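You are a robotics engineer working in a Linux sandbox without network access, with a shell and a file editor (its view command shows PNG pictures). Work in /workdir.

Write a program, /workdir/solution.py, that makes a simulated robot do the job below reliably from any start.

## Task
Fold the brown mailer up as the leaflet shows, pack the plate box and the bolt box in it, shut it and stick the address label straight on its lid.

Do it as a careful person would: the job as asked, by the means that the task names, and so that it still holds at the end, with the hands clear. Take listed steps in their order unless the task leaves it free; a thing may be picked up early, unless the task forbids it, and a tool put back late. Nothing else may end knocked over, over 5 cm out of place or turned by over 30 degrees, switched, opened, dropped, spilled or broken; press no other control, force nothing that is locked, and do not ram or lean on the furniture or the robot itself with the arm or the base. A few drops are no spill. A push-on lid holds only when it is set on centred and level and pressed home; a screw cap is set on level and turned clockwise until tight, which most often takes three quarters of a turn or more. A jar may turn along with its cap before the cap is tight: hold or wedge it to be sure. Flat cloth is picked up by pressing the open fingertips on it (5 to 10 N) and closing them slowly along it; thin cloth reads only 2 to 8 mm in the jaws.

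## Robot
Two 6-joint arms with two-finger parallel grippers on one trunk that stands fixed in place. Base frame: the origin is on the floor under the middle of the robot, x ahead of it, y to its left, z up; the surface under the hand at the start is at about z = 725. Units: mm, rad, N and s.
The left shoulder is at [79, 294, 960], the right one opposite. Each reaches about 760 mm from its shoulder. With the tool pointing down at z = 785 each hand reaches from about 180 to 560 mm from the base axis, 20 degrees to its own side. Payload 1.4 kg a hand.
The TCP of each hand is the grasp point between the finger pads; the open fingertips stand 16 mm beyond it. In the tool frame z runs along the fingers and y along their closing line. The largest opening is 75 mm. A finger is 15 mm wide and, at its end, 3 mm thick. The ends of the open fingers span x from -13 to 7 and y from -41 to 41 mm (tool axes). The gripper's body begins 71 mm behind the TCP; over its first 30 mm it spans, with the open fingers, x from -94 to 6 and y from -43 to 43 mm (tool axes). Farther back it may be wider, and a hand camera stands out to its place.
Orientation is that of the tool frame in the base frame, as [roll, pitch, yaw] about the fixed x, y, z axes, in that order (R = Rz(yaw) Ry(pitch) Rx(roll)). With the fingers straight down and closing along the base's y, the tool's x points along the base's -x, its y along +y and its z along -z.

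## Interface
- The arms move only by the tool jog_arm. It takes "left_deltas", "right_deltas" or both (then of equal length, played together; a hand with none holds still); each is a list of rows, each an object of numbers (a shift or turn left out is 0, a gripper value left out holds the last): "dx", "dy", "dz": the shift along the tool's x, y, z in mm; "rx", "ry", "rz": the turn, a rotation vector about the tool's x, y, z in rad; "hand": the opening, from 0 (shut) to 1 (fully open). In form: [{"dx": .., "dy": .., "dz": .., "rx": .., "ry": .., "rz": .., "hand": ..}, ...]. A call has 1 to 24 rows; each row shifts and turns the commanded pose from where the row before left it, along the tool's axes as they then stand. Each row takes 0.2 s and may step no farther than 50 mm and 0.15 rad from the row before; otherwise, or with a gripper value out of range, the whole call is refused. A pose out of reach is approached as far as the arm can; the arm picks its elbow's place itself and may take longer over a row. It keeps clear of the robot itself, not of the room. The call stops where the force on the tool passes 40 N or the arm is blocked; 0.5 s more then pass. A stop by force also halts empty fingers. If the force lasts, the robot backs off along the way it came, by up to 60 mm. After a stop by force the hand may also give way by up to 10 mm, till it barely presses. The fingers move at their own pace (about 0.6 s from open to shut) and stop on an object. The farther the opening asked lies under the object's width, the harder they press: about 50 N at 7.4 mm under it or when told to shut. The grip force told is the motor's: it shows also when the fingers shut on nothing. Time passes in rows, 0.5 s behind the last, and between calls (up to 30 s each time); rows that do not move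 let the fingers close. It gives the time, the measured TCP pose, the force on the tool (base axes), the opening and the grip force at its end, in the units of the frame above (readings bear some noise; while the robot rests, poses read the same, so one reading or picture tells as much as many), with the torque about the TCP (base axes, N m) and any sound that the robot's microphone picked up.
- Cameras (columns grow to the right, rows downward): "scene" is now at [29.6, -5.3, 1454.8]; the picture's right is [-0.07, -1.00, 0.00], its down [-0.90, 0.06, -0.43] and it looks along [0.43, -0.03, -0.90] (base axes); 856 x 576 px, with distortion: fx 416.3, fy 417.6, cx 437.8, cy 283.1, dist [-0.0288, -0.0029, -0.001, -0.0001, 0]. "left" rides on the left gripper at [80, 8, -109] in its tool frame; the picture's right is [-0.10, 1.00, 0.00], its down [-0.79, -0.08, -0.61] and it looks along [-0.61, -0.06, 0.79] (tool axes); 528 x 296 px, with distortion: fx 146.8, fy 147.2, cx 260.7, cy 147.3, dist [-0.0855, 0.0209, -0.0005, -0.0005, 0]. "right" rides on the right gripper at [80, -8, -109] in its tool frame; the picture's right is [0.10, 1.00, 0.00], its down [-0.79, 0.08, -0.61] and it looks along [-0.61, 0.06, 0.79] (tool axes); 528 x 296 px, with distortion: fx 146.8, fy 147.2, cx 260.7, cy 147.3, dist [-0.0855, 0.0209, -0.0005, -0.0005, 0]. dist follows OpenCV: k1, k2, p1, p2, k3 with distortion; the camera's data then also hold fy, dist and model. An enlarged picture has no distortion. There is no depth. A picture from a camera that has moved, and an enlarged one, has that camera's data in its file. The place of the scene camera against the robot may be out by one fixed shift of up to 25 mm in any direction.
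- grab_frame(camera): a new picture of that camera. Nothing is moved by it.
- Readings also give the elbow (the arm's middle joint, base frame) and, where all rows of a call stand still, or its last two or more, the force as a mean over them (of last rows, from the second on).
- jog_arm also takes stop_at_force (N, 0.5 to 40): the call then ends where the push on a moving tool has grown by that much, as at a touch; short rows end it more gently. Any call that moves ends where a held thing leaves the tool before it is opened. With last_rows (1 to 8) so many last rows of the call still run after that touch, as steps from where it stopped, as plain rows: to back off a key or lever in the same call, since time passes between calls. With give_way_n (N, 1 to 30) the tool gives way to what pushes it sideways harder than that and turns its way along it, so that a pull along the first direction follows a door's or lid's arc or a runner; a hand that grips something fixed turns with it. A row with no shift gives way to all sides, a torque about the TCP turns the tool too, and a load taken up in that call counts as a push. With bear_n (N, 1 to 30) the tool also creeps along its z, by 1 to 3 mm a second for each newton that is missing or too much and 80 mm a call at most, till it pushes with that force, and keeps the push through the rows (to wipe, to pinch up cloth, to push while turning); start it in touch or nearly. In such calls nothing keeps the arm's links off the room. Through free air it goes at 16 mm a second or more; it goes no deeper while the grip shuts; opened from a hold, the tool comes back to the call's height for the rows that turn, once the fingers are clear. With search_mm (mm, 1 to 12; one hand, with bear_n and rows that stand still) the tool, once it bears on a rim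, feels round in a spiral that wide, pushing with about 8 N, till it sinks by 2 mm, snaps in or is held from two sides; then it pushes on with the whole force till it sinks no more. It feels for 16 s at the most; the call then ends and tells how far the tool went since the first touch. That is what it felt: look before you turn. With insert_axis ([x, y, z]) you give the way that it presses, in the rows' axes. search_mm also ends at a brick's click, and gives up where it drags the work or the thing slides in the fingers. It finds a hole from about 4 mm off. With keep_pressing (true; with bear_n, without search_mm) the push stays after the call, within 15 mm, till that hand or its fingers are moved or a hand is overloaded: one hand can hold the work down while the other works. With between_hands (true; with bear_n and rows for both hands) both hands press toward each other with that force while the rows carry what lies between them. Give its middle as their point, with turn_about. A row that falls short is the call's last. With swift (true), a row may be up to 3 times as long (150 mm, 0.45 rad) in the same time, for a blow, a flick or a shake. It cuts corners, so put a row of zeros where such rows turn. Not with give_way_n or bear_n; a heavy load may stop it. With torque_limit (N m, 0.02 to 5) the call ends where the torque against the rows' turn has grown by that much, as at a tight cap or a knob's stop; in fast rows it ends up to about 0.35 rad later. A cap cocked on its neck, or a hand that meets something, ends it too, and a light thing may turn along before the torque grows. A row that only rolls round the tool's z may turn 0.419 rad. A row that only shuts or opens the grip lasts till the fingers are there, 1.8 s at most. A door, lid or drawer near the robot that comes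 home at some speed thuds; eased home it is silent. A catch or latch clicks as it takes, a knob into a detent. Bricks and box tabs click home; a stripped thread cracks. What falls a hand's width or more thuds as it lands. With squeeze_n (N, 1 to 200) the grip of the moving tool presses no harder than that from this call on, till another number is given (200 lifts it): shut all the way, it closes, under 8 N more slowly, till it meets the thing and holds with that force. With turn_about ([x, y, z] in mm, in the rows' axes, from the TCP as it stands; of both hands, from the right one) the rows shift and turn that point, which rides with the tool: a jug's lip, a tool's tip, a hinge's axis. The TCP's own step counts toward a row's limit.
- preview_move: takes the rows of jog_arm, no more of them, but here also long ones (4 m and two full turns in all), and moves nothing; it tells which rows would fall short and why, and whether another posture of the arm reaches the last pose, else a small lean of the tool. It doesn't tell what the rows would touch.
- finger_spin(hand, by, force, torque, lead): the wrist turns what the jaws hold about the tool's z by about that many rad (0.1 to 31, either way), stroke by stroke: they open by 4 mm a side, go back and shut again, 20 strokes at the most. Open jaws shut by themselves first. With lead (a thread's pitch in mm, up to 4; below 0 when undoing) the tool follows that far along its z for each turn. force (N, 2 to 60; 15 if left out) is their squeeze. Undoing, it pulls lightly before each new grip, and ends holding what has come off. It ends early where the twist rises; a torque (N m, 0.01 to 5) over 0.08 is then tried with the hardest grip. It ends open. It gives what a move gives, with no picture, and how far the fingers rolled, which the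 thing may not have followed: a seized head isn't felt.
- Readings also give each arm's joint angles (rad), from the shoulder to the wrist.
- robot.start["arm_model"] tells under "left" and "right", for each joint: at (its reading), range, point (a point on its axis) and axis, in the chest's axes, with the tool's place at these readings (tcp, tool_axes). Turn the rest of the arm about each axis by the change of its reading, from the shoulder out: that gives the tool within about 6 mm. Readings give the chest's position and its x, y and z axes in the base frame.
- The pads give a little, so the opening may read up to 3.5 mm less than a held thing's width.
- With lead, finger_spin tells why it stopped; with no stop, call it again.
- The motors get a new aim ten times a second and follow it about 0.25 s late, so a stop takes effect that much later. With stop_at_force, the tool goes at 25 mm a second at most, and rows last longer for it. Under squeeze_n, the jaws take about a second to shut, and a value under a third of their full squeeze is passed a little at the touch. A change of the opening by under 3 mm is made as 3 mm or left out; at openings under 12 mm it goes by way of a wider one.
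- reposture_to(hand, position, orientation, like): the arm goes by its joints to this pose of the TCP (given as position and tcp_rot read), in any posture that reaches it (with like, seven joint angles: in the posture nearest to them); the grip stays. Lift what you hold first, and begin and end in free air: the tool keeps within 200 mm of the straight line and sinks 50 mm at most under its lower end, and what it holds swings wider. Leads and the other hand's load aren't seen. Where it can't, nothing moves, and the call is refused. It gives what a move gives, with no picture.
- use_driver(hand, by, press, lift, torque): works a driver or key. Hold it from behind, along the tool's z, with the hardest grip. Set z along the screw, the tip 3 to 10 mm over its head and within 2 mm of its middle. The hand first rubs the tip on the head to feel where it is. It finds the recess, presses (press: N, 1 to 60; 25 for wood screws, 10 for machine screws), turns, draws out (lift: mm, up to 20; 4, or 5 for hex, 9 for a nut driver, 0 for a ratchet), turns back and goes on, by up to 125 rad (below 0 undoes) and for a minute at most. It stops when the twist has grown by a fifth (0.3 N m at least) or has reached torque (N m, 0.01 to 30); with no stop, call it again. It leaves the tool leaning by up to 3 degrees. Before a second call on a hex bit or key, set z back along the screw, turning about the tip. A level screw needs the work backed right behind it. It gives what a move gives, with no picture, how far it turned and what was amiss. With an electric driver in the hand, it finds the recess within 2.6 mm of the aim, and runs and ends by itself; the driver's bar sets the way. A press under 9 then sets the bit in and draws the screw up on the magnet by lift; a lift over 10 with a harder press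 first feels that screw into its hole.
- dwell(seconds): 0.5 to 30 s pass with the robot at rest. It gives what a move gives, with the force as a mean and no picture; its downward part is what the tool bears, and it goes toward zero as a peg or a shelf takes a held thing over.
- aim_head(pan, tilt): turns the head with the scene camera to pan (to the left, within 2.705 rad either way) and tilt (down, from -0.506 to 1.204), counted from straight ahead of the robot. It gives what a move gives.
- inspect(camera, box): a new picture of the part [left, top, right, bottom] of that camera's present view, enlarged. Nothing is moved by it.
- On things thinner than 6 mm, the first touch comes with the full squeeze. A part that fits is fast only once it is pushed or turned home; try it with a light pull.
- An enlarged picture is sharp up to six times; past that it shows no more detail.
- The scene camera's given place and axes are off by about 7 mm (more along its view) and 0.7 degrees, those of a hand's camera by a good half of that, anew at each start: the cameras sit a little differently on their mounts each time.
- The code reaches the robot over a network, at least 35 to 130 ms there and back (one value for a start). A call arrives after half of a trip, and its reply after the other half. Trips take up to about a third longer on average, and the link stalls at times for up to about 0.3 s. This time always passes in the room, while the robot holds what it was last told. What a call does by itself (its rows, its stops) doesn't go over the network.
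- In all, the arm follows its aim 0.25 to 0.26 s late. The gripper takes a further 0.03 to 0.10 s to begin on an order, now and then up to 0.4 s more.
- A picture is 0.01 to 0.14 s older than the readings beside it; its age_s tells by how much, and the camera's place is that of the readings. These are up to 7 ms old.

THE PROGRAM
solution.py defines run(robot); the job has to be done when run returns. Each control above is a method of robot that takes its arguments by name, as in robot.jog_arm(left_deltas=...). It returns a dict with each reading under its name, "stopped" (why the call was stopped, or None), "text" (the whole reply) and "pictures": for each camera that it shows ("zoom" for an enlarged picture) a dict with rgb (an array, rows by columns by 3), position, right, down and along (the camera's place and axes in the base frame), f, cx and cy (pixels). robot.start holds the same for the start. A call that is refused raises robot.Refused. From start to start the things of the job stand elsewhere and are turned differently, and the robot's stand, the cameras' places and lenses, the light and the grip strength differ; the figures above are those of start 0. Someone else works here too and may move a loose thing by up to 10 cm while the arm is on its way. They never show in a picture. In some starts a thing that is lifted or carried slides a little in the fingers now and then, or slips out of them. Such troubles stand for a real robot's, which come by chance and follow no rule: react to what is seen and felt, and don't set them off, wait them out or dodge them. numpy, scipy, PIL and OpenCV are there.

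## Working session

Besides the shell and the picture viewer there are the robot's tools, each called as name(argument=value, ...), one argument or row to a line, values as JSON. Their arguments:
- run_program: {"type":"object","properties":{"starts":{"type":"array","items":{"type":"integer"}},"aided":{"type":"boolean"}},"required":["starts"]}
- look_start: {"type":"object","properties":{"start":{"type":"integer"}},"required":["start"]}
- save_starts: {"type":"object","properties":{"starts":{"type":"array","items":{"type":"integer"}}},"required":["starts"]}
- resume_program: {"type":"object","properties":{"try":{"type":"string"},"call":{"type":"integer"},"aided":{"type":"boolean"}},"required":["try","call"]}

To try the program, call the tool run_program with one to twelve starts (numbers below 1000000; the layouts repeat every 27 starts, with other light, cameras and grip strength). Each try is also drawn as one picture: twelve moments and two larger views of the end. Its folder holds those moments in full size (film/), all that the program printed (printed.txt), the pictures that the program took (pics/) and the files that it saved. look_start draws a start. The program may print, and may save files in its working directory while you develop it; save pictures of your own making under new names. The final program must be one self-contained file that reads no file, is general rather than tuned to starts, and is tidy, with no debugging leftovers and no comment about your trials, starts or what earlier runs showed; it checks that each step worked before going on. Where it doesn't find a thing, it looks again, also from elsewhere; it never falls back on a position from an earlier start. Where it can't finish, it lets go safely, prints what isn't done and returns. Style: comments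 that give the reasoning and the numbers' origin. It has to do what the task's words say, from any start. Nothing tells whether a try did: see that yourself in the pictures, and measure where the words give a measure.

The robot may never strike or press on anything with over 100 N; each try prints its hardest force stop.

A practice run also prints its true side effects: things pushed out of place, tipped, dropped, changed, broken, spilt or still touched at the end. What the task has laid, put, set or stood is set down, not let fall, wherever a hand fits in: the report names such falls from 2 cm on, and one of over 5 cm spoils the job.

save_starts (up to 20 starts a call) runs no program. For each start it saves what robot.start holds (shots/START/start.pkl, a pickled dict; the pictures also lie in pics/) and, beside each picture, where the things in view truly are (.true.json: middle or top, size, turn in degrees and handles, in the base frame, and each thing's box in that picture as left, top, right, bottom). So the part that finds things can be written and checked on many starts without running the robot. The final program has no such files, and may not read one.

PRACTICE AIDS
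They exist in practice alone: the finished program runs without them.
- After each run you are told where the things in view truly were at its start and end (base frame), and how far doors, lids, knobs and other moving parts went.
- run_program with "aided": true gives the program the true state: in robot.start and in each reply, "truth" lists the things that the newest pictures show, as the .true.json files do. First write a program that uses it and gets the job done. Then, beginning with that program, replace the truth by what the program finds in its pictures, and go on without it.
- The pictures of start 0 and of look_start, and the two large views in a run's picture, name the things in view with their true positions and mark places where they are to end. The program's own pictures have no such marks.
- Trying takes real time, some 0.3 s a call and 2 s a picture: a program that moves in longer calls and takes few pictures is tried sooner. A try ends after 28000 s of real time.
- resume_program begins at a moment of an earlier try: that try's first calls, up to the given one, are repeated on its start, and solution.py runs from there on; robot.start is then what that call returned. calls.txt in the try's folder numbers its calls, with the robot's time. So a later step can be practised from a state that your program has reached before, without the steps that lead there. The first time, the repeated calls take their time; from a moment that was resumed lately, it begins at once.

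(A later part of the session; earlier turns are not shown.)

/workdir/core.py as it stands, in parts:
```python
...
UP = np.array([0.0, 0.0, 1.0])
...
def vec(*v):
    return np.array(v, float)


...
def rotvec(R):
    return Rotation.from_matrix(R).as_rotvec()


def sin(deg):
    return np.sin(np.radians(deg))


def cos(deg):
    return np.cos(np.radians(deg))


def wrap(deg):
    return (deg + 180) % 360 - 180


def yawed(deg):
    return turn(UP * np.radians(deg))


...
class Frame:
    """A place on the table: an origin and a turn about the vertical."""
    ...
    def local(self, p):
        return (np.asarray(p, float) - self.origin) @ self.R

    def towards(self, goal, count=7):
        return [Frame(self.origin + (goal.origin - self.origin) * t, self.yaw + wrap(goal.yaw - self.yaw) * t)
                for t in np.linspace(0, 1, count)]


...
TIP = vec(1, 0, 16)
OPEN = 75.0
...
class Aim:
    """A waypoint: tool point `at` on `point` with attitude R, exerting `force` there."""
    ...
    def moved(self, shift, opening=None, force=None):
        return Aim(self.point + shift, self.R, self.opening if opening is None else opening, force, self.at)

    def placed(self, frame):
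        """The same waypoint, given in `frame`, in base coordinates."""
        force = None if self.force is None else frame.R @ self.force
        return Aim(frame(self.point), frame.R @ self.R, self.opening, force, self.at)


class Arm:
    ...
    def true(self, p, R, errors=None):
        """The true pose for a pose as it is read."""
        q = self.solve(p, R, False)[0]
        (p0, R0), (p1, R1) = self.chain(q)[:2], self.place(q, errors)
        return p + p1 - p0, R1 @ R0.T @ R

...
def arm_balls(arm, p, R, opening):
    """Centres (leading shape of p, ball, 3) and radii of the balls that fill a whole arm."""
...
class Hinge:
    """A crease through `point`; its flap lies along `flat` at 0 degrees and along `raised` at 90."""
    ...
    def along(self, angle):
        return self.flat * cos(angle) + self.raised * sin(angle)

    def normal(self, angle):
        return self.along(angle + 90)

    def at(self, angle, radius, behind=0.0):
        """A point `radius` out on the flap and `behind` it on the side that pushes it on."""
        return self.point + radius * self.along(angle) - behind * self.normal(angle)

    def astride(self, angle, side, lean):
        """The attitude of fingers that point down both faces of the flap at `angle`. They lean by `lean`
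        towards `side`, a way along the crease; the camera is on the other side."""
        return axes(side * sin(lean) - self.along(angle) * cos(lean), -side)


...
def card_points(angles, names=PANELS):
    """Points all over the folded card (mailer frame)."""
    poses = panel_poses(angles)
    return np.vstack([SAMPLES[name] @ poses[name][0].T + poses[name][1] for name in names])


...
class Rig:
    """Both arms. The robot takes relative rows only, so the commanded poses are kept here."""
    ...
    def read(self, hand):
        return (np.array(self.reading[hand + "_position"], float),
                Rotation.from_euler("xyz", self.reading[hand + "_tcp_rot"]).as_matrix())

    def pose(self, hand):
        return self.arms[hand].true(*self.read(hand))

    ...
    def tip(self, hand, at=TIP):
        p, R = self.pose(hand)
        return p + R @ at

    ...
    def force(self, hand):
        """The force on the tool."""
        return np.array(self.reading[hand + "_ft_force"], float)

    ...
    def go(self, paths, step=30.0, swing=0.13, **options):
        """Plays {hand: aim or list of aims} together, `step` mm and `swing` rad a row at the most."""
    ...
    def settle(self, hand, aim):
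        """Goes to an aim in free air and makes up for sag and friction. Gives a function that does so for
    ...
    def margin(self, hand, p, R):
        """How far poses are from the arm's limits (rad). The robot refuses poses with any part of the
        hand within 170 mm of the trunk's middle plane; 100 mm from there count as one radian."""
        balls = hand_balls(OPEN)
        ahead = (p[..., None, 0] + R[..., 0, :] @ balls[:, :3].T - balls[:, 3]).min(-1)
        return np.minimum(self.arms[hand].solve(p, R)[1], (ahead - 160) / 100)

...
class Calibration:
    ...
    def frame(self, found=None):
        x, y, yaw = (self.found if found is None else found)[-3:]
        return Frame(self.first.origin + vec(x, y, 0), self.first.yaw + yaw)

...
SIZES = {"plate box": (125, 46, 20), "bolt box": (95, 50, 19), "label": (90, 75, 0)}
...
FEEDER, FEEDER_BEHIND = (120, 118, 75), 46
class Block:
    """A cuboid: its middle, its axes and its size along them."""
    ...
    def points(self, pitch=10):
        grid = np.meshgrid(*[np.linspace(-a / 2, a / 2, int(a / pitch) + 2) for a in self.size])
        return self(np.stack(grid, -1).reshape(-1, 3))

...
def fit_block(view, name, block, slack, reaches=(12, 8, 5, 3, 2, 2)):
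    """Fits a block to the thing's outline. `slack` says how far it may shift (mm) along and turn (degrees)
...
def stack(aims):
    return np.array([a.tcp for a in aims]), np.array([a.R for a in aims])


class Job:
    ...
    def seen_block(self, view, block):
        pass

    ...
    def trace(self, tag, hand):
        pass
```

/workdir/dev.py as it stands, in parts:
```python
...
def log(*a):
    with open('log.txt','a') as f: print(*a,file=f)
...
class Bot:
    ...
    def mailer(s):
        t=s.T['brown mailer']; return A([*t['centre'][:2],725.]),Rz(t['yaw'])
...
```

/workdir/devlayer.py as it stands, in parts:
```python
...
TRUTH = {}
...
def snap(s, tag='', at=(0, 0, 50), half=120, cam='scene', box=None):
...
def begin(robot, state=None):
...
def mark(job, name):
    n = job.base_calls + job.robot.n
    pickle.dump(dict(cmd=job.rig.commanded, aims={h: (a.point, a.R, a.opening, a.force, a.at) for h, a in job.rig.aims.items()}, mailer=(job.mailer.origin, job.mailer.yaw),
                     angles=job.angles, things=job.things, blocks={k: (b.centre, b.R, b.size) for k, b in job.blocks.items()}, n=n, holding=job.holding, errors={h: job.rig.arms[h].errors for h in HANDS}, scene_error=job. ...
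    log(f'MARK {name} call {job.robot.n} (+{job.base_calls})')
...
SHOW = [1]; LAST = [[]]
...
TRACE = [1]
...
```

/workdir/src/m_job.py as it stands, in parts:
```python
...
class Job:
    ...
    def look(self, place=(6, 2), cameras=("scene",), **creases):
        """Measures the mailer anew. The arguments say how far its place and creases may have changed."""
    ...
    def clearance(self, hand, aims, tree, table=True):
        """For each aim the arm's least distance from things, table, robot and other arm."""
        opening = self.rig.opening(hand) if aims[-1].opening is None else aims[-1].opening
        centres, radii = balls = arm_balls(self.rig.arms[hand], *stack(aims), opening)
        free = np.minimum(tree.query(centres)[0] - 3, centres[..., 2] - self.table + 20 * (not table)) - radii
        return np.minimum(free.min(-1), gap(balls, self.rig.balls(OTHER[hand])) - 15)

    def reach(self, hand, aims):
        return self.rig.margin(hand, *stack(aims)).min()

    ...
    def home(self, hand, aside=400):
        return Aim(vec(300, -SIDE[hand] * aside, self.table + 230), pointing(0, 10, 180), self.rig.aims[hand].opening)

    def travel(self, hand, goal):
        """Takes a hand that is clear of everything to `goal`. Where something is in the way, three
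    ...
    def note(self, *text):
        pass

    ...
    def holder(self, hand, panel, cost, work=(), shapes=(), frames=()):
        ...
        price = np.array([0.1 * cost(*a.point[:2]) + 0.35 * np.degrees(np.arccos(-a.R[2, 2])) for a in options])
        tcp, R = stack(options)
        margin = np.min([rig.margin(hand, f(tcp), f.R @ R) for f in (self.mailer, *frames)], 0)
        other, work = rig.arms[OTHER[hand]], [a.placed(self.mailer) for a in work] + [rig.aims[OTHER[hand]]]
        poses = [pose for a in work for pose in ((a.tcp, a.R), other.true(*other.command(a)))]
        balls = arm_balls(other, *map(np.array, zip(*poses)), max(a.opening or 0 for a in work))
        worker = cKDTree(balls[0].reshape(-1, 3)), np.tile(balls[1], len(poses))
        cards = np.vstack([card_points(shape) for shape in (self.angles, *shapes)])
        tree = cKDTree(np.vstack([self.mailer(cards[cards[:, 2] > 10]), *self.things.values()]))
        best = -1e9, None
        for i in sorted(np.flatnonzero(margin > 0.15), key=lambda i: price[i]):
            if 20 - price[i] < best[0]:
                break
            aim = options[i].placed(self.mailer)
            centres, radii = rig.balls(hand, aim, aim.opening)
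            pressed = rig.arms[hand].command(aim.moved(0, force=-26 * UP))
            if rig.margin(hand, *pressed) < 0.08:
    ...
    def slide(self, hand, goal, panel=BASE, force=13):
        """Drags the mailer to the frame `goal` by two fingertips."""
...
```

```bash
cd /workdir && cat > t10.py <<'EOF'
import pickle, glob, json, numpy as np
exec(open('core.py').read())
np.set_printoptions(precision=2, suppress=True, linewidth=220)
class R: start = pickle.load(open('shots/10/start.pkl','rb'))
rig = Rig(R)
def att(angle, lean, flip):
    return Hinge(vec(0, 0, 0), vec(0, -1, 0)).astride(angle, vec(-1, 0, 0), lean) @ yawed(90 - 90 * flip)
def ok(frame, aims, tree, z0=725):
    P, Q = stack([a.placed(frame) for a in aims]); c, r = arm_balls(rig.arms['right'], P, Q, 30)
    free = min((c[..., 2] - z0 - r).min(), (tree.query(c)[0] - r).min() + 14 if tree else 99)
    return min(rig.margin('right', P, Q).min(), free / 100)
phis = (-60, -45, -30, -15, 0, 15, 30, 45, 60, 75)
print(' ' * 17, phis)
for n in range(27):
    T = {t['name']: t for f in glob.glob(f'shots/{n}/pics/*.true.json') for t in json.load(open(f))['things']}
    L = T['address label']; fr = Frame(L['centre'], L['yaw']); tree = cKDTree(Block(fr(0, 45.5, -37.5), fr.R, FEEDER).points())
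    row = []
    for phi in phis:
        s = ''
        for f in (1, -1):
            good = []
            for t in (10, 20, 30, 40, 50, 60, 70):
                Rl = att(t, phi, f); c = 34 if phi > -20 else -34
                H = Hinge(vec(c, -13.5, 0), vec(0, -1, 0))
                if ok(fr, [Aim(H.at(t, 12), Rl), Aim(H.at(t, 12) - 20 * Rl[:, 2], Rl), Aim(H.at(t, 12) + vec(0, 10, 60), Rl)], tree) > 0.08: good.append(t // 10)
            s += f"{good[0]}{good[-1]}" if good else '..'
            s += '/' if f > 0 else ''
        row.append(s)
    print(f"{n:2d} {L['centre'][0]:.0f} {L['centre'][1]:.0f} {L['yaw']:5.0f}", *row)
for cx, cy, yaw in [(380, 0, -90), (420, 0, -90), (460, 0, -90), (380, 0, -60), (420, 0, -60), (380, 0, -30), (420, 0, -120), (420, -100, -90)]:
    fr = Frame((cx, cy, 790), yaw); row = []
    for phi in phis:
        s = ''
        for f in (1, -1):
            c = 34 if phi > -20 else -34
            good = [t // 10 for t in (10, 20, 30, 40, 50, 60, 70) if ok(fr, [Aim((c, -34, 5), att(t, phi, f)), Aim((c, -55, 5), att(t, phi, f)), Aim((c, -34, 50), att(t, phi, f))], None) > 0.1]
            s += (f"{good[0]}{good[-1]}" if good else '..') + ('/' if f > 0 else '')
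        row.append(s)
    print(f"   {cx} {cy:4d} {yaw:5.0f}", *row)
EOF
python3 t10.py
```

```text
                  (-60, -45, -30, -15, 0, 15, 30, 45, 60, 75)
 0 451 -441  -102 27/.. 17/27 27/37 37/37 37/37 37/27 ../17 ../17 ../.. ../..
 1 327 -321   -92 47/.. 57/.. 67/.. 67/77 77/77 77/67 ../67 ../57 ../57 ../..
 2 326 -228  -117 ../.. ../.. 47/.. 67/.. 77/.. 77/.. ../.. ../.. ../.. ../..
 3 314 -396  -114 37/.. 47/.. 57/.. 77/77 77/.. 77/.. ../.. ../.. ../.. ../..
 4 359 -178   -62 77/.. 77/.. 77/67 67/57 57/47 57/37 ../17 ../17 ../37 ../..
 5 319 -256  -105 ../.. 47/.. 57/.. 67/.. 77/77 77/.. 77/.. ../77 ../67 ../..
 6 314 -279   -70 ../.. ../.. ../.. 77/77 77/67 ../67 ../57 ../47 ../.. ../..
 7 572 -272   -60 27/37 27/37 37/37 27/27 23/17 11/16 ../14 ../.. ../.. ../..
 8 471 -168  -114 ../.. ../.. ../.. 17/.. 17/.. 27/.. 37/45 47/47 57/47 57/..
 9 347 -464   -77 57/77 67/77 77/67 ../67 ../57 ../47 ../47 ../.. ../.. ../..
10 570 -256  -124 ../.. ../.. ../.. 17/.. 17/.. 27/23 27/35 37/37 37/36 47/24
11 534 -109  -114 ../.. ../.. ../.. 16/.. 17/11 17/22 27/33 37/34 47/44 57/..
12 499 -284  -104 ../.. 16/.. 17/.. 27/37 37/37 37/37 37/37 37/27 27/17 ../34
13 423 -187   -53 27/77 47/47 57/47 47/37 37/27 ../17 ../17 ../26 ../.. ../..
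14 398 -221   -76 27/.. 27/.. 47/77 47/57 57/47 57/37 ../27 ../17 ../27 ../..
15 501 -199   -60 17/27 27/37 37/37 37/37 37/27 22/17 ../17 ../15 ../.. ../..
16 416 -249   -66 27/.. 27/47 47/57 47/37 47/27 ../27 ../17 ../27 ../.. ../..
17 538 -384  -126 ../.. ../.. 15/.. 17/22 27/27 27/37 37/37 37/27 37/27 27/14
18 342 -288  -113 ../.. 37/.. 37/.. 67/.. 67/77 67/77 77/77 77/77 ../77 ../..
19 604 -408   -93 15/12 17/17 17/27 27/27 27/17 27/16 13/15 11/14 ../.. ../..
20 278 -415  -101 67/.. 67/.. 77/.. ../.. ../.. ../.. ../.. ../.. ../.. ../..
21 489 -246  -127 ../.. ../.. ../.. 17/.. 17/.. 27/.. 37/44 47/45 57/55 67/..
22 369 -329   -83 37/.. 47/.. 47/57 57/57 57/57 ../47 ../37 ../27 ../.. ../..
23 545 -276  -126 ../.. ../.. ../.. 17/.. 17/.. 27/33 37/36 37/37 47/37 47/34
24 538 -265   -59 27/37 37/37 37/37 37/27 22/17 11/17 ../15 ../.. ../.. ../..
25 565 -279   -70 17/27 27/27 27/37 27/27 27/17 22/17 11/16 ../12 ../.. ../..
26 458 -201   -88 ../.. 17/.. 17/.. 27/37 37/37 37/37 37/37 37/27 ../17 ../..
   380    0   -90 ../.. ../.. ../.. 57/.. 67/.. 67/.. 67/.. 57/.. 57/55 ../..
   420    0   -90 ../.. ../.. ../.. 27/.. 47/.. 47/.. 47/44 47/45 57/45 ../..
   460    0   -90 ../.. ../.. ../.. 17/.. 17/.. 27/33 37/35 47/47 47/46 55/..
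   380    0   -60 ../.. ../.. 77/.. 57/47 57/37 37/37 37/37 37/27 22/17 ../..
   420    0   -60 ../.. 47/.. 57/.. 27/37 37/37 37/37 37/27 37/27 ../17 ../..
   380    0   -30 ../.. ../.. ../.. 37/37 37/27 22/17 ../17 ../16 ../.. ../..
   420    0  -120 ../.. ../.. ../.. ../.. 27/.. 37/.. 57/.. 57/.. 57/.. ../..
   420 -100   -90 ../.. ../.. 17/.. 27/.. 47/.. 47/47 47/47 47/47 47/37 45/..
```

```bash
cd /workdir && cat src/n_fold.py; cat dry.py | head -60
```

```text
    def pry(self, hand, hinge, length, side, rolls, lean=35):
        """Raises a flat flap: one fingertip stands just inside its crease, the other squeezes its cut
        edge, and the hand rolls about the first. The first hold on the edge is only as deep as the card is
        thick; once the flap stays up a little, the finger takes it again from lower down."""
        rig, R, wide = self.rig, hinge.astride(90 - 2.3, side, lean), min(length + 14, OPEN)
        inner = lambda opening: fingertip(R, -hinge.flat, opening)
        stand = Aim(hinge.at(0, -9, -CARD / 2), R, wide, at=inner(wide))
        self.travel(hand, stand.moved(25 * UP).placed(self.mailer))
        self.play(hand, [stand.moved(6 * UP)], step=8)
        miss = (stand.point - self.mailer.local(rig.tip(hand, stand.at))) * (1 - UP)
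        both = Aim(stand.tcp + R @ inner(0) + miss, R, wide, at=inner(0))
        self.play(hand, [both.moved(3 * UP), both, both.moved(0, force=-10 * UP)], step=8)
        push, axis = -23 * UP, self.mailer.R @ np.cross(hinge.flat, hinge.raised)
        for _ in range(2):
            rig.go({hand: rig.here(hand, inner(0.6 * wide)).moved(0, force=push)}, step=8)
        rig.go({hand: [rig.aims[hand].moved(0, 0, push)] * 3}, squeeze_n=14)
        pivot = rig.here(hand, inner(rig.opening(hand)))

        def rolled(angle, opening, width, share=1.0):
            # The squeeze draws the inner fingertip towards the crease, where it would catch: pull against that.
            force = share * push - 4 * min(angle / 25, 1) * self.mailer.R @ hinge.flat
            return Aim(pivot.point, turn(axis * np.radians(angle)) @ pivot.R, opening, force, inner(width))
        for k, roll in enumerate(rolls):
            if k:
                rig.go({hand: [rolled(1, 0, length + 8)] * 3}, squeeze_n=14)
            width = rig.opening(hand)
            rig.go({hand: [rolled(a, 0, width) for a in np.linspace(k, roll, 8)]}, swing=0.06)
            self.trace("rolled", hand)
            rig.go({hand: [rolled(roll, wide, wide)] * 3}, squeeze_n=200)
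            rig.go({hand: [rolled(a, wide, wide, 1 if k + 1 < len(rolls) else 0.4) for a in np.linspace(roll, 1, 4)]}, swing=0.1)
        last = rig.aims[hand]
        rig.go({hand: [last.moved(0), last.moved(45 * UP)]}, step=12)
        self.trace("off", hand)

    def track(self, hand, aims, stride=2, **options):
        """Plays pushes a few at a time, each time making up for how far the soft arm has fallen short.
        That is done along the push only: friction ties the finger to the card in the other ways."""
        bias = 0.0
        for k in range(0, len(aims), stride):
            part = aims[k:k + stride]
            self.play(hand, [a.moved(bias * unit(a.force), force=a.force) for a in part], **options)
            miss = part[-1].point - self.mailer.local(self.rig.tip(hand, part[-1].at))
            bias = np.clip(bias + 0.7 * miss @ unit(part[-1].force) * (not self.dry), -20, 20)
            self.trace(f"miss {miss} bias {bias:.0f}", hand)

    def start_side(self, hand):
        self.pry(hand, crease(f"{hand} inner", {}), 61, vec(0, 1, 0), (26, 44), 28)
        self.angles.update({f"{hand} top": 10, f"{hand} inner": 10})

    def fold_front(self, hand, over=166):
        s = SIDE[hand]
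        side, start, hinge = vec(-s, 0, 0), crease("front", {}, x=s * 45), crease("front", {}, x=s * 70)

        def finger(point, attack, force=None):
            R = hinge.astride(attack, side, 38)
            return Aim(point, R, 40, force, fingertip(R, hinge.flat, 40))
        prying = [Aim(start.at(0, -8), R, OPEN, at=fingertip(R, -start.flat)) for R in (start.astride(88 + a, side, 35) for a in (0, 15, 30, 46))]
        entry = [finger(hinge.at(0, r, -z), 60) for r, z in ((76, 50), (76, 36), (72, 8), (52, 8))]
        arc = [finger(hinge.at(a, np.interp(a, (20, 60), (52, 45)), np.interp(a, (20, 60), (12, 2.5))), np.interp(a, (50, 130), (60, 90)),
                      np.interp(a, (25, 50, 135, 160), (2, 6, 6, 18)) * hinge.normal(a)) for a in np.linspace(32, over, 18)]
        self.hold(OTHER[hand], self.holder(OTHER[hand], (-100, 100, 0, 58), lambda x, y: abs(x + s * 30) + 2 * y, prying + entry + arc[::2], [{"front": a} for a in (90, 120, over)]))
        self.pry(hand, start, 62, side, (26, 44))
        self.play(hand, entry, step=10)
        self.track(hand, arc[:14], step=10)
        self.play(hand, arc[14:], step=8)
        self.rig.wait(8)
        self.trace("over", hand)
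        self.play(hand, [a.moved(0) for a in arc[:5:-1]] + [arc[6].moved(vec(0, -10, 50))], step=15)
        self.angles.update({"front": 95, "left front ear": -40, "right front ear": -40})
        self.let_go(OTHER[hand])

    def fold_back(self, hand, over=142):
        s = SIDE[hand]
        self.pry(hand, crease(f"{hand} wing", {}, y=198), 54.5, vec(0, 1, 0), (26, 44))
        self.angles[f"{hand} wing"] = 20

        def grip(angle, force=0.0, opening=0, radius=22, under=None):
            lean, bend = np.interp(angle, (0, 20, 85, 125), (14, 10, -22, -27)), np.interp(angle, (70, 142), (24, -10))
            wall, wing = crease("back", {}), crease(f"{hand} wing", {"back": angle}, y=192)
            R = wing.astride(bend, wall.along(angle), lean)
            point = wing.at(bend, radius, 2) if under is None else wing.at(0, radius, -under)
            return Aim(point, R, opening, force * wall.normal(angle), fingertip(R, -wing.normal(bend), opening))
        entry = [grip(0, 0, 50, 76, 30), grip(0, 0, 50, 68, 4), grip(0, 0, 50, 24, 4)]
        arc = lambda a, b, c: [grip(t, np.interp(t, (a, b), (0.3, 2.6))) for t in np.linspace(a, c, int((c - a) / 8) + 1)]
        first, second = arc(3, 20, 84), arc(46, 84, over)
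        self.travel(hand, entry[0].placed(self.mailer))
        self.hold(OTHER[hand], self.holder(OTHER[hand], BASE, lambda x, y: abs(x) - 2 * y, first[::2], [{**self.angles, "back": a} for a in (70, 86)]))
        self.play(hand, entry, step=10)
        self.trace("entered", hand)
        self.play(hand, [grip(0, 0, w, 24, 5) for w in (40, 30, 20, 10, 7)], step=10)
        self.play(hand, [grip(0, 0, 0, 24, 6)] * 3, squeeze_n=12)
        self.trace("pinched", hand)
        self.track(hand, first, step=12)
        self.play(hand, [grip(a) for a in (74, 64, 54, 44)], step=20)
        self.let_go(OTHER[hand], 70)
        self.angles["back"] = 44
        flap = (110, 168, -58, 58) if s < 0 else (-168, -110, -58, 58)
        self.hold(OTHER[hand], self.holder(OTHER[hand], flap, lambda x, y: abs(x), second[::2], [{**self.angles, "back": a} for a in (90, 110, 125, over)]))
        self.trace("swapped", hand)
        self.track(hand, second, step=12)
        self.rig.wait(8)
        self.play(hand, [grip(a) for a in np.linspace(over, 82, 7)], step=20)
        self.play(hand, [grip(82).moved(0, 30)] * 2, squeeze_n=200)
        self.trace("open", hand)
        last = grip(82)
        self.play(hand, [last.moved(-60 * last.R[:, 2], 30)], step=15)
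        self.angles["back"] = 81
        self.let_go(OTHER[hand])

    def pusher(self, hand, stations):
        """Aims for a shut fingertip at each station (point, push, the card's shape there; mailer frame).
        Of all chains of attitudes, it takes the one that keeps best clear of card, things and joint limits."""
        rig, R = self.rig, self.mailer.R @ ATTITUDES
        other, links, total = rig.balls(OTHER[hand]), [], None
        for k, (point, push, shape) in enumerate(stations):
            tree = cKDTree(np.vstack([self.mailer(card_points(shape)), *self.things.values()]))
            # Neither edge of the triangular finger may pass through the card.
            edges = np.vstack([R @ edge for edge in (vec(0, 0, -1), unit(vec(-1, 0, -1)))])
            crossed = Card(self.mailer, shape).cast(self.mailer(point), edges).min(1).reshape(2, -1).min(0) < 100
            cost = np.where(crossed, np.inf, 0.0)
            # The first station must also be open to a hand that comes in along its fingers.
            for back in (0,) if k else (0, 25, 55):
                tcp = self.mailer(point) - np.einsum("nij,nj->ni", R, leading(ATTITUDES, push)) - back * R[..., 2]
                margin = rig.margin(hand, tcp, R)
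                cost += np.where(margin > 0.08, (40 * np.maximum(0.35 - margin, 0)) ** 2, np.inf)
                good = np.isfinite(cost)
                centres, radii = balls = arm_balls(rig.arms[hand], tcp[good], R[good], 0)
                free = np.minimum(tree.query(centres, distance_upper_bound=70)[0], centres[..., 2] - self.table) - radii
                # The farther a part is from the fingertip, the less sure its place.
                need = np.minimum(0.35 * (np.linalg.norm(centres - self.mailer(point), axis=-1) - 10), 25)
                cost[good] += (np.maximum(need - free, 0) ** 2 * 8 / (np.maximum(need, 0) + 3)).max(1) + np.maximum(45 - gap(balls, other), 0) ** 2
            if k:
                ways = total + SWING_COST
                links.append(ways.argmin(1))
                cost += ways.min(1)
            total = cost
        chain = [total.argmin()]
        for link in links[::-1]:
            chain.insert(0, link[chain[0]])
        self.note(f"pusher cost {total.min():.0f}", *[f"{np.degrees(np.arctan2(*R[1::-1, 2])):.0f}/{np.degrees(np.arccos(-R[2, 2])):.0f}/{np.degrees(np.arctan2(*R[1::-1, 0])):.0f}" for R in ATTITUDES[chain]])
        return [Aim(point, R, 0, push, leading(R, push)) for (point, push, _), R in zip(stations, ATTITUDES[chain])]

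    def push_flap(self, hand, name, over, rest, spot, force, seconds=5):
        """Pushes the standing flap `name` to the angle `over` by a finger on `spot` (panel, x, y), keeps it
        there till the crease has set, and backs out. It should spring back to `rest`."""
        start = self.angles.get(name, 0)
        way = np.sign(over - start)

        def station(angle, behind, force):
            shape = {**self.angles, name: angle}
            point, normal = outside(shape, *spot, behind if way > 0 else -behind - CARD)
            return point, way * force * normal, shape
        angles = np.linspace(start + 5 * way, over, int(abs(over - start) / 14) + 2)
        first, *arc = self.pusher(hand, [station(start, 18, 1e-3)] + [station(a, 0, force) for a in angles])
        clear = first.moved(-55 * first.R[:, 2])
        self.travel(hand, clear.placed(self.mailer))
        self.play(hand, [first], step=15)
        self.track(hand, arc, 3, step=12)
        self.rig.wait(seconds)
        self.play(hand, [a.moved(0) for a in arc[::-1]] + [first, clear], step=25)
        self.angles[name] = rest
        self.trace("done", hand)

    def hold_flap(self, hand):
        flap = (110, 168, -58, 58) if SIDE[hand] > 0 else (-168, -110, -58, 58)
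        self.hold(hand, self.holder(hand, flap, lambda x, y: abs(x)), 20)

    def fold_ear(self, hand, wall):
        name = f"{hand} {wall} ear"
        self.push_flap(hand, name, 158, 90, (name, SIDE[hand] * 149, 86 if wall == "back" else -86), 1.0)

    def right_wall(self, hand, wall):
        spot = (f"{hand} wing", SIDE[hand] * 128, 195) if wall == "back" else ("front", SIDE[hand] * 70, -108)
        self.push_flap(hand, wall, 96, 79, spot, 1.0 if wall == "back" else 3.0, 1)

    def roll_side(self, hand):
        rig, side, root = self.rig, vec(0, 1, 0), crease(f"{hand} outer", {}, y=29)

        def shape(up, over):
            top = np.interp(over, (0, 40, 125, 180), (0, 10, 10, 60))
            return {**self.angles, f"{hand} outer": up, f"{hand} top": top, f"{hand} inner": over - top}

        def finger(point, attack, opening, force=None, lean=30):
            R = root.astride(attack, side, lean)
            return Aim(point, R, opening, force, fingertip(R, root.normal(attack), opening))

        def on_wall(up, over, radius, behind=1.0):
            return outside(shape(up, over), f"{hand} inner", SIDE[hand] * (177.4 + radius), 29, behind)

        def pushing(up, over, attack, force, opening, radius=50, behind=1.0, lean=30):
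            point, normal = on_wall(up, over, radius, behind)
            return finger(point, attack, opening, force * normal, lean)

        def closing(over):
            """The outer fingertip on the outer wall, with the inner one where it bends the inner wall to `over`."""
            attack, point = np.interp(over, (90, 135, 160), (66, 84, 90)), on_wall(88, over, np.interp(over, (85, 140), (51, 43)))[0]
            opening = ((root.at(88, 42, CARD / 2) - point) @ root.flat) / sin(attack) - 1
            inner = finger(point, attack, opening, lean=48)
            at = fingertip(inner.R, root.flat, opening)
            return Aim(inner.tcp + inner.R @ at, inner.R, opening, np.interp(over, (110, 170), (-4, 0)) * UP, at)
        entry = [finger(root.at(0, r, -z), 48, 0) for r, z in ((150, 40), (141, 6), (120, 6))]
        lift = [pushing(up, np.interp(up, (0, 25), (24, 40)), 50, 1.8, np.interp(up, (35, 75), (0, OPEN)), 51, np.interp(up, (0, 35), (12, 1)))
                for up in np.linspace(4, 84, 12)]
        bend = [pushing(87, over, attack, 3, OPEN, lean=lean) for over, attack, lean in ((46, 52, 33), (58, 57, 38), (70, 62, 43), (82, 66, 48))]
        close = [closing(over) for over in (88, 100, 110, 120, 130, 142, 155, 168)]
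        shut = Aim(root.at(90, 17, -3.2), close[-1].R, 0, at=close[-1].at * (1, 0, 1))
        rolled = [Aim(shut.tcp + shut.R @ PALM, root.astride(90 + roll, side, 48), 20, -24 * UP, PALM) for roll in (0, 22)]
        self.travel(hand, entry[0].placed(self.mailer))
        if not self.holding:
            self.hold(OTHER[hand], self.holder(OTHER[hand], BASE, lambda x, y: abs(x + 50 * SIDE[hand]) + abs(y), (lift + bend + close)[::2] + rolled, [shape(90, 90)]), 22)
        self.look(place=(6, 2))
        self.play(hand, entry, step=10)
        self.track(hand, lift, 4, step=12)
        self.track(hand, bend, step=10)
        for shift in (0, 3, -3, 6, -6):
            bias = np.zeros(3)
            for aim in close[:5]:
                for _ in range(3):
                    self.play(hand, [aim.moved(bias + shift * root.flat, force=aim.force)], step=6)
                    at = fingertip(aim.R, root.flat, rig.opening(hand))
                    miss = aim.point + shift * root.flat - self.mailer.local(rig.tip(hand, at))
                    bias = np.clip(bias + 0.8 * miss * (1, 0, 0.6) * (not self.dry), (-15, 0, -5), (15, 0, 8))
                    self.trace(f"miss {miss} bias {bias}", hand)
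                    if abs(miss[0]) < 1.6 and miss[2] > -4:
                        break
                if miss[2] < -8:
                    break
            else:
                break
        self.play(hand, [a.moved(bias * (1, 0, 0) + shift * root.flat, force=a.force) for a in close[5:]], step=6)
        self.trace("closing", hand)
        self.play(hand, [shut.moved(0, 13, -8 * UP)] * 2)
        self.trace(f"shut palm {self.mailer.local(self.rig.tip(hand, PALM))}", hand)

    def latch_side(self, hand):
        rig, root = self.rig, crease(f"{hand} outer", {}, y=29)
        R, axis, clicks = self.mailer.R @ root.astride(90, vec(0, 1, 0), 48), self.mailer.R @ np.cross(root.flat, UP), rig.clicks
        point = rig.tip(hand, PALM)

        def press(roll, force, squeeze, opening=0):
            rig.go({hand: [Aim(point, turn(axis * np.radians(roll)) @ R, opening, -force * UP, PALM)] * 3}, step=8, swing=0.04, squeeze_n=squeeze)
            self.trace(f"roll {roll} f {force} q {squeeze} palm {self.mailer.local(rig.tip(hand, PALM))} is {np.degrees(self.mailer.R.T @ rotvec(rig.pose(hand)[1] @ R.T))}", hand)
        press(7, 3, 9)
        for force in (14, 20, 24):
            point = rig.tip(hand, PALM)
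            press(7, force, 9)
        for roll, squeeze in ((7, 16), (11, 16), (15, 16), (19, 16), (23, 16), (7, 6), (7, 25), (15, 25), (23, 25)):
            if rig.clicks > clicks:
                break
            press(roll, 24, squeeze)
        press(3, 24, 200, 22)
        self.angles.update({f"{hand} outer": 90, f"{hand} top": 82, f"{hand} inner": 97})
        self.release(OTHER[hand])
        press(3, 16, 200, 4)
        press(8, 16, 200, 4)
        self.holding = hand

    def drag(self, goal):
        """Moves the box to the frame `goal` by the side wall that a hand holds."""
        rig, hand, start = self.rig, self.holding, self.mailer
        held = rig.aims[hand]
        here = rig.here(hand, held.at)
        grip = Aim(start.local(here.point), start.R.T @ here.R, held.opening, -3 * UP, held.at)
        rig.go({hand: [grip.placed(frame) for frame in start.towards(goal)]}, step=15, swing=0.06)
        rig.go({hand: rig.aims[hand].moved(0, force=held.force)}, step=8)
        self.mailer = goal

    def release(self, hand):
        aim = self.rig.aims[hand]
        if np.array_equal(aim.at, PALM):
            R = self.mailer.R @ crease(f"{hand} outer", {}).astride(90, vec(0, 1, 0), 48)
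            self.rig.go({hand: [Aim(aim.point, R, 30, force * UP, PALM) for force in [aim.force[2]] * 3 + [0]]}, step=8)
        elif aim.opening == 0:
            self.rig.go({hand: [aim.moved(0)] + [aim.moved(0, 24)] * 2}, step=8)
        self.let_go(hand, 80)
        self.travel(hand, self.home(hand))
import sys,glob,runpy,os,time
sys.path.insert(0,'/workdir')
from dev import *
class Fake:
    class Refused(Exception): pass
    def __init__(s,n):
        s.start=pickle.load(open(f'/workdir/shots/{n}/start.pkl','rb'))
        T={t['name']:t for f in glob.glob(f'/workdir/shots/{n}/pics/*.true.json') for t in json.load(open(f))['things']}
        s.start['truth']=list(T.values()); s.r=dict(s.start); s.r.pop('truth')
        s.c={h:pose(s.r,h) for h in('left','right')}; s.n=0; s.r['text']=''; s.rows=0
    def set(s,c,w):
        s.c=dict(c)
        for h in w: s.r[h+'_gripper_width']=w[h]
    def jog_arm(s,**kw):
        s.n+=1
        for h in s.c:
            for i,w in enumerate(kw.get(h+'_deltas',[])):
                p,R=s.c[h]; d=A([w.get(a,0) for a in('dx','dy','dz')]); v=A([w.get(a,0) for a in('rx','ry','rz')])
                assert np.linalg.norm(d)<=50 and np.linalg.norm(v)<=.15
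                s.c[h]=p+R@d,R@rot(v); s.r['time_s']+=.2
                if 'hand' in w: s.r[h+'_gripper_width']=75*w['hand']
            p=s.c[h][0].copy(); s.r[h+'_position']=list(p); s.r[h+'_tcp_rot']=list(Ro.from_matrix(s.c[h][1]).as_euler('xyz'))
        s.r['time_s']+=.6
        return dict(s.r)
    def grab_frame(s,camera): return dict(pictures=s.start['pictures'])
    def inspect(s,camera,box): return dict(s.r,pictures={'zoom':s.start['pictures'][camera]})
    def dwell(s,seconds): s.r['time_s']+=seconds; return dict(s.r)
    def aim_head(s,**k): return dict(s.r)
os.makedirs('/workdir/tmp/dry',exist_ok=True); os.chdir('/workdir/tmp/dry'); os.system('rm -f *'); os.environ['DRY']='1'
f=Fake(int(sys.argv[1])); t=time.time()
try: runpy.run_path('/workdir/solution.py')['run'](f); print('dry ok',f.n,'calls',round(f.r['time_s']),'s; cpu',round(time.time()-t,1))
finally:
    import re
    pat=sys.argv[2] if len(sys.argv)>2 else 'WARN|holder|attempt [0-9][0-9]'; near={}
    for l in open('log.txt'):
        if not re.search(pat,l): continue
        m=re.match(r'NEAR (\w+):(\d+) (\w+) (.*?) (-?\d+) \[',l)
        if m: k=(m[1],m[3],m[4]); near[k]=min(near.get(k,(99,0)),(int(m[5]),int(m[2])))
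        else: print(l.rstrip()[:170])
    for k,v in near.items(): print('NEAR',*k,*v)
```

```bash
cd /workdir && cat > src/q_label.py <<'EOF'

    # ------------------------------------------------------------ labelling

    def plan_label(self, hand):
        """The grip on the label and the place for the shut box that leave the hand most room at both."""
        feeder, picks = Frame(self.blocks["label"].centre, self.blocks["label"].yaw), []
        tree = cKDTree(np.vstack([self.mailer(card_points(self.angles)), *[c for n, c in self.things.items() if n != "label"]]))
        for corner, lean, flip in itertools.product((1, -1), range(-45, 46, 15), (0, 180)):
            grip, options = LabelGrip(corner, lean, flip), []
            for angle in (35, 45, 55, 65, 73):
                aims = [a.placed(feeder) for a in (*grip.hooking(angle), *grip.peeling(angle))]
                room = min(100 * self.reach(hand, aims), self.clearance(hand, aims, tree).min() + 16)
                options.append((min(room, 20) + 4 * min(room - 8, 0) - 0.1 * abs(angle - 55) - 0.1 * abs(lean - 20 * corner), angle))
            picks.append((*max(options), grip))
        things = cKDTree(np.vstack([c for n, c in self.things.items() if "box" not in n]))
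        shell, best = card_points(self.angles, ("base", "lid")), (-np.inf,)
        for x, y, yaw in itertools.product((400, 430, 460), (-60, 0, 60, 120), (-90, -70, -50)):
            goal = Frame((x, y, self.table), yaw)
            space = min(things.query(frame(shell))[0].min() for frame in self.mailer.towards(goal)[1:])
            price = 0.03 * np.linalg.norm(goal.origin - self.mailer.origin) + 0.05 * abs(wrap(yaw - self.mailer.yaw)) + max(30 - space, 0)
            for score, angle, grip in picks:
                if score + 20 - price > best[0]:
                    aims = [a.placed(Frame(goal(LABEL_SPOT), yaw)) for a in grip.laying()]
                    room = min(100 * self.reach(hand, aims), self.clearance(hand, aims, things).min())
                    best = max(best, (score + min(room, 20) + 4 * min(room - 8, 0) - price, grip, angle, goal), key=lambda b: b[0])
        self.note(f"label plan {best[0]:.0f} {best[1].corner} lean {best[1].lean} flip {best[1].flip} angle {best[2]} box {best[3].origin} {best[3].yaw}")
        return best[1:]

    def take_label(self, hand, grip, angle):
        rig, block = self.rig, self.blocks["label"]
        feeder = Frame(block.centre, block.yaw)
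        hover, *hook = grip.hooking(angle)
        self.travel(hand, hover.placed(feeder))
        mend = rig.settle(hand, hover.placed(feeder))
        view = self.view(hand)
        seen, share, whole = fit_block(view, "label", block, (8, 8, 2, 0, 0, 4))
        self.note(f"hover {(seen.centre - block.centre) * 10} {seen.yaw - block.yaw:.1f} share {share:.2f} {whole:.2f}")
        self.seen_block(view, seen)
        feeder = Frame(seen.centre, seen.yaw)
        rig.go({hand: [mend(a.placed(feeder)) for a in hook]}, step=5)
        self.trace("hooked", hand)
        rig.go({hand: [mend(grip.pinching(angle, w).placed(feeder)) for w in np.r_[np.linspace(hover.opening, 0, 8), 0, 0]]}, squeeze_n=200)
        self.trace("pinched", hand)
        rig.go({hand: [mend(a.placed(feeder)) for a in grip.peeling(angle)]}, step=4)
        self.trace("peeled", hand)
        del self.things["label"]

    def lay_label(self, hand, grip):
        rig, spot = self.rig, Frame(self.mailer(LABEL_SPOT), self.mailer.yaw)
        hover, *lay = [a.placed(spot) for a in grip.laying()]
        held = grip.held()
        rig.arms[hand].load = np.array([(*p, 5) for p in held.points(20)])
        self.travel(hand, hover.moved(25 * UP))
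        rig.arms[hand].load = np.zeros((0, 4))
        mend = rig.settle(hand, hover)
        p, R = rig.pose(hand)
        block = Block(p + R @ held.centre, R @ held.R, held.size)
        view = self.view("scene", block.points())
        seen, share, whole = fit_block(view, "label", block, (8, 8, 1, 2, 2, 8))
        self.note(f"held {(seen.centre - block.centre) @ block.R * 10} {np.degrees(rotvec(block.R.T @ seen.R)) * 10} share {share:.2f} {whole:.2f}")
        self.seen_block(view, seen)
        self.trace("hover", hand)
        for aim in lay[:-2]:
            rig.go({hand: mend(aim)}, step=4)
        self.trace("laid", hand)
        return mend, lay
EOF
cat > src/f_label.py <<'EOF'


# ---------------------------------------------------------------- holding the label

# Where the leaflet shows the label's middle: on the shut lid, clear of the print by its hinge (mailer frame).
LABEL_SPOT = vec(4, -6, 64)
# The label stands 25 mm over its feeder's edge, and the fingers take about half of that.
OVERHANG, BITE = 25, 13
# The fingers' slope as they lay the label down; at this the scene camera still sees its face.
SLOPE = 28


class LabelGrip:
    """A pinch on a corner of the label's overhang; from a corner it peels easily, from the middle it lifts
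    the feeder. All aims are in the frame of the label lying flat."""

    def __init__(self, corner, lean, flip):
        self.corner, self.lean, self.flip = corner, lean, flip
        self.hinge = Hinge(vec(32 * corner, OVERHANG - SIZES["label"][1] / 2, 0), vec(0, -1, 0))

    def finger(self, point, angle, opening):
        """The tip of the finger on the glued side at `point`."""
        R = self.hinge.astride(angle, vec(-1, 0, 0), self.lean) @ yawed(self.flip)
        return Aim(point, R, opening, at=TIP - vec(0, np.sign(R[:, 1] @ self.hinge.normal(angle)) * opening / 2, 0))

    def pinching(self, angle, opening=0):
        return self.finger(self.hinge.at(angle, OVERHANG - BITE), angle, opening)

    def hooking(self, angle):
        """The lower finger meets the label's edge and carries it up round the feeder's edge, with the
        upper one opened just enough to pass over the feeder."""
        hinge, opening = self.hinge, min((BITE * sin(angle) + 18) / cos(angle), OPEN)
        arc = [hinge.at(a, OVERHANG - 1) - BITE * hinge.along(angle) for a in np.linspace(0, angle, 5)]
        before = arc[0] - 8 * hinge.normal(angle)
        return [self.finger(point, angle, opening) for point in (before + 25 * hinge.along(angle), before, *arc)]

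    def peeling(self, angle):
        return [self.pinching(angle).moved(vec(0, back, up)) for back, up in ((3, 8), (28, 45), (28, 75))]

    def held(self):
        """The label in the tool's frame: it stands out flat between the fingers."""
        aim = self.pinching(0)
        return Block(-aim.tcp @ aim.R, aim.R.T, SIZES["label"])

    def laying(self):
        """The far edge comes down first, then the label is rolled down towards the fingers."""
        span = SIZES["label"][1] - OVERHANG
        arc = [self.pinching(SLOPE).moved(span * vec(0, 1 - cos(a), sin(a))) for a in np.linspace(SLOPE, 0, 4)]
        return [arc[0].moved(15 * UP), *arc, arc[-1].moved(vec(0, -25, 0)), arc[-1].moved(vec(0, -45, 30))]
EOF
python3 - <<'EOF'
s=open('/workdir/src/m_job.py').read()
s=s.replace("cards[cards[:, 2] > 10]","cards[cards[:, 2] > z + 7]")
open('/workdir/src/m_job.py','w').write(s)
EOF
cat > exp.py <<'EOF'
def lab(job, tag, hand='right', cam=True):
    r = job.rig.reading; L = job.F
    tag = f"{tag} w{r[hand + '_gripper_width']:.1f} F{L.R.T @ job.rig.force(hand)}"
    job.snap(tag, cam=hand, box=[150, 50, 380, 206]) if cam else job.snap(tag, at=(0, 0, 64), half=70)
    t = TRUTH['address label']; log('   label', L.local(t['centre']), t['yaw'] - L.yaw, t['tilt'], t['foot_top_z'], 'tip', L.local(job.rig.tip(hand, job.rig.aims[hand].at)))
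@guarded
def run(robot):
    job = begin(robot, '/workdir/runs/092_start10/closed.pkl'); rig = job.rig; DEC[0] = 0; ONLY[0] = 'lid$'; SHOW[0] = 0
    grip, angle, goal = job.plan_label('right')
    TRACE[0] = 0
    job.slide('left', goal, (-80, 80, -52, -20, 64)); job.travel('left', job.home('left'))
    job.look((25, 10)); SHOW[0] = 1
    mark(job, 'turned')
    Job.trace = lambda job, tag, hand: lab(job, tag, hand)
    job.F = Frame(job.blocks['label'].centre, job.blocks['label'].yaw)
    job.take_label('right', grip, angle)
    mark(job, 'peeled')
    job.F = Frame(job.mailer(LABEL_SPOT), job.mailer.yaw)
    mend, lay = job.lay_label('right', grip)
    lab(job, 'laid', cam=False)
    mark(job, 'laid')
    rig.go({'right': [mend(grip.pinching(SLOPE, w).placed(job.F)) for w in (6, 12, 18, 24, 24, 24)]}); lab(job, 'open')
    for y in (-8, -16, -28):
        rig.go({'right': mend(grip.pinching(SLOPE, 24).moved(vec(0, y, 0)).placed(job.F))}, step=4); lab(job, f'back {y}')
    lab(job, 'end', cam=False)
EOF
cat build.sh; ./build.sh exp.py && python3 dry.py 10 'WARN|reach|plan|holder'
```

```text
#!/bin/bash
# ./build.sh exp.py : core + dev layer + experiment -> solution.py
cd /workdir; cat src/[a-y]_*.py > core.py
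if [ -n "$1" ]; then cat core.py devlayer.py $1 > solution.py; else cat core.py src/z_*.py > solution.py; fi
dry ok 22 calls 48 s; cpu 1.0
   label plan 34 -1 lean -15 flip 0 angle 35 box [460.   0. 725.] -90.0
   holder left free 183 apart 292 w 62 at [  4. -28.  64.] z [ -0.  -0. -10.] x [ -0. -10.   0.]
WARN let_go:1169 left margin 0.03 cmd 0.07 gap 321
```

resume_program(
  try="092_start10",
  call=584,
  aided=true,
)

```text
start 10: the program ran to its end; ended at 1174 s after 43 calls; force stops 0; side effects: none; picture: runs/097_start10/film.png
truly, at the start (base frame, mm): brown mailer middle [394.0, 21.0, 726.0], turned -90.0 degrees; plate box middle [336.0, 366.0, 735.0], turned -179.0 degrees; brown mailer inside top [398.0, 21.0, 728.0], turned -90.0 degrees; bolt box middle [536.0, 351.0, 734.0], turned 176.0 degrees; address label middle [570.0, -256.0, 800.0], turned -124.0 degrees; brown mailer left inner wall middle [394.0, 230.0, 726.0], turned to 0.0 degrees (shut 90.0, open 0.0); brown mailer left wall top middle [394.0, 196.0, 726.0], turned to 0.0 degrees (shut 90.0, open 0.0); brown mailer left outer wall middle [394.0, 161.0, 726.0], turned to 0.0 degrees (shut 90.0, open 0.0); brown mailer right front ear middle [302.0, -111.0, 726.0], turned to -0.0 degrees (shut 90.0, open 0.0); brown mailer front wall middle [301.0, 21.0, 726.0], turned to 0.0 degrees (shut 90.0, open 0.0); brown mailer left front ear middle [302.0, 153.0, 726.0], turned to -0.0 degrees (shut 90.0, open 0.0); brown mailer left back ear middle [486.0, 153.0, 726.0], turned to 0.0 degrees (shut 90.0, open 0.0); brown mailer right outer wall middle [394.0, -119.0, 726.0], turned to 0.0 degrees (shut 90.0, open 0.0); brown mailer right wall top middle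 [393.0, -154.0, 726.0], turned to 0.0 degrees (shut 90.0, open 0.0); brown mailer right inner wall middle [393.0, -188.0, 726.0], turned to 0.0 degrees (shut 90.0, open 0.0); brown mailer right back ear middle [485.0, -112.0, 726.0], turned to 0.0 degrees (shut 90.0, open 0.0)
truly, at the end (base frame, mm): address label middle [451.0, -43.0, 800.0], turned -98.0 degrees; brown mailer lid middle [389.0, 20.0, 788.0], turned to 90.0 degrees (shut 90.0, open 0.0); brown mailer tuck flap middle [332.0, 28.0, 759.0], turned to 91.4 degrees (shut 90.0, open 0.0); brown mailer front wall middle [328.0, 28.0, 758.0], turned to 89.2 degrees (shut 90.0, open 0.0); brown mailer back wall middle [450.0, 13.0, 758.0], turned to 91.2 degrees (shut 90.0, open 0.0); brown mailer left wall top middle [402.0, 125.0, 790.0], turned to 86.8 degrees (shut 90.0, open 0.0); brown mailer left lid wing middle [401.0, 117.0, 765.0], turned to 89.0 degrees (shut 90.0, open 0.0); brown mailer left inner wall middle [402.0, 121.0, 759.0], turned to 92.6 degrees (shut 90.0, open 0.0); brown mailer left outer wall middle [402.0, 128.0, 758.0], turned to 89.6 degrees (shut 90.0, open 0.0); brown mailer right lid wing middle [377.0, -76.0, 765.0], turned to 89.0 degrees (shut 90.0, open 0.0); brown mailer right wall top middle [376.0, -84.0, 790.0], turned to 87.0 degrees (shut 90.0, open 0.0); brown mailer right inner wall middle [377.0, -80.0, 759.0], turned to 92.3 degrees (shut 90.0, open 0.0); brown mailer right outer wall middle [376.0, -87.0, 758.0], turned to 89.6 degrees (shut 90.0, open 0.0); brown mailer right front ear middle [342.0, -80.0, 757.0], turned to 89.5 degrees (shut 90.0, open 0.0); label feeder middle [496.0, -49.0, 762.0], turned -98.0 degrees
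truly, parts that move: brown mailer left inner wall turns from 90 (shut) to 0 (open) degrees: 0 at the start, 0 to 92.6 on the way, 92.6 at the end; brown mailer left wall top turns from 90 (shut) to 0 (open) degrees: 0 at the start, 0 to 86.8 on the way, 86.8 at the end; brown mailer left outer wall turns from 90 (shut) to 0 (open) degrees: 0 at the start, 0 to 89.6 on the way, 89.6 at the end; brown mailer right front ear turns from 90 (shut) to 0 (open) degrees: -0 at the start, -0 to 89.5 on the way, 89.5 at the end; brown mailer front wall turns from 90 (shut) to 0 (open) degrees: 0 at the start, 0 to 89.4 on the way, 89.2 at the end; brown mailer left front ear turns from 90 (shut) to 0 (open) degrees: -0 at the start, -0 to 89.5 on the way, 89.5 at the end; brown mailer left back ear turns from 90 (shut) to 0 (open) degrees: 0 at the start, 0 to 0 on the way, 0 at the end; brown mailer right outer wall turns from 90 (shut) to 0 (open) degrees: 0 at the start, 0 to 89.6 on the way, 89.6 at the end
```

```bash
cd /workdir && W=220 ./L 40; cp $(ls -d runs/* | tail -1)/strip0.jpg tmp/s.jpg
```

```text
/workdir/runs/097_start10/
 label plan 34 -1 lean -15 flip 0 angle 35 box [460 0 725.] -90.0
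 holder left free 183 apart 292 w 62 at [ 4 -28 64.] z [ -0 -0 -10.] x [ -0 -10 0.]
 look share 0.74 moved [ 4 -12.] 1.8 front=91~1.0 back=87~0.7 lid=87~0.9 tuck=85~0.7 left front ear=87~1.5 left back ear=92~1.5 left wing=85~1.5 left outer=90~0.4 left top=82~1.5 left inner=97~1.5 right front ear=90~
 true Lfe=90 Linner=93 Louter=90 Ltop=87 Lwing=89 Rfe=90 Rinner=92 Router=90 Rtop=87 Rwing=89 tuck=97 | err [-9 7.] 0.8 at [457.0, -11.0, 726.0]
MARK turned call 8 (+584)
 hover [ 19 -11 10.] -0.1 share 1.00 0.88
SNAP 1 1147s hooked w31.3 F[-0 -0 0.]: lid=81
 label [5 6 5.] -0.8196026965658376 0 [800.0, 811.0] tip [-33 -24 5.]
SNAP 2 1149s pinched w0.0 F[ 0 -2 0.]: lid=81
 label [4 8 7.] -0.8196026965658376 0 [800.0, 815.0] tip [-35 -23 11.]
SNAP 3 1155s peeled w0.0 F[ 2 -3 -9.]: lid=81
 label [ 4 16 18.] -0.8196026965658376 6 [806.0, 830.0] tip [-35 -11 27.]
MARK peeled call 20 (+584)
 held [ 28 -77 -2.] [ -24 1 -103.] share 0.34 0.29
SNAP 5 1162s hover w0.3 F[ 7 -0 -2.]: lid=86
 label [38 10 18.] -7.775046831753926 1 [800.0, 813.0] tip [ -9 -19 23.]
SNAP 6 1167s laid w0.1 F[11 -1 2.]: lid=89
 label [35 9 17.] -8.775046831753926 1 [800.0, 811.0] tip [-12 -20 20.]
SNAP 7 1167s laid w0.1 F[11 -1 2.]: lid=89
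 label [35 9 17.] -8.775046831753926 1 [800.0, 811.0] tip [-12 -20 20.]
MARK laid call 34 (+584)
SNAP 8 1170s open w24.3 F[ 0 -1 -1.]: lid=90
 label [35 8 11.] -9.775046831753926 0 [800.0, 801.0] tip [-40 -28 11.]
SNAP 9 1171s back -8 w24.3 F[ 3 -0 1.]: lid=90
 label [35 8 11.] -9.775046831753926 0 [800.0, 801.0] tip [-43 -34 11.]
SNAP 10 1172s back -16 w24.3 F[-1 -0 -1.]: lid=90
 label [35 8 11.] -9.775046831753926 0 [800.0, 801.0] tip [-43 -42 10.]
SNAP 11 1173s back -28 w24.3 F[-0 -0 1.]: lid=90
 label [35 8 11.] -9.775046831753926 0 [800.0, 801.0] tip [-44 -55 10.]
SNAP 12 1173s end w24.3 F[-0 -0 1.]: lid=90
 label [35 8 11.] -9.775046831753926 0 [800.0, 801.0] tip [-44 -55 10.]
```

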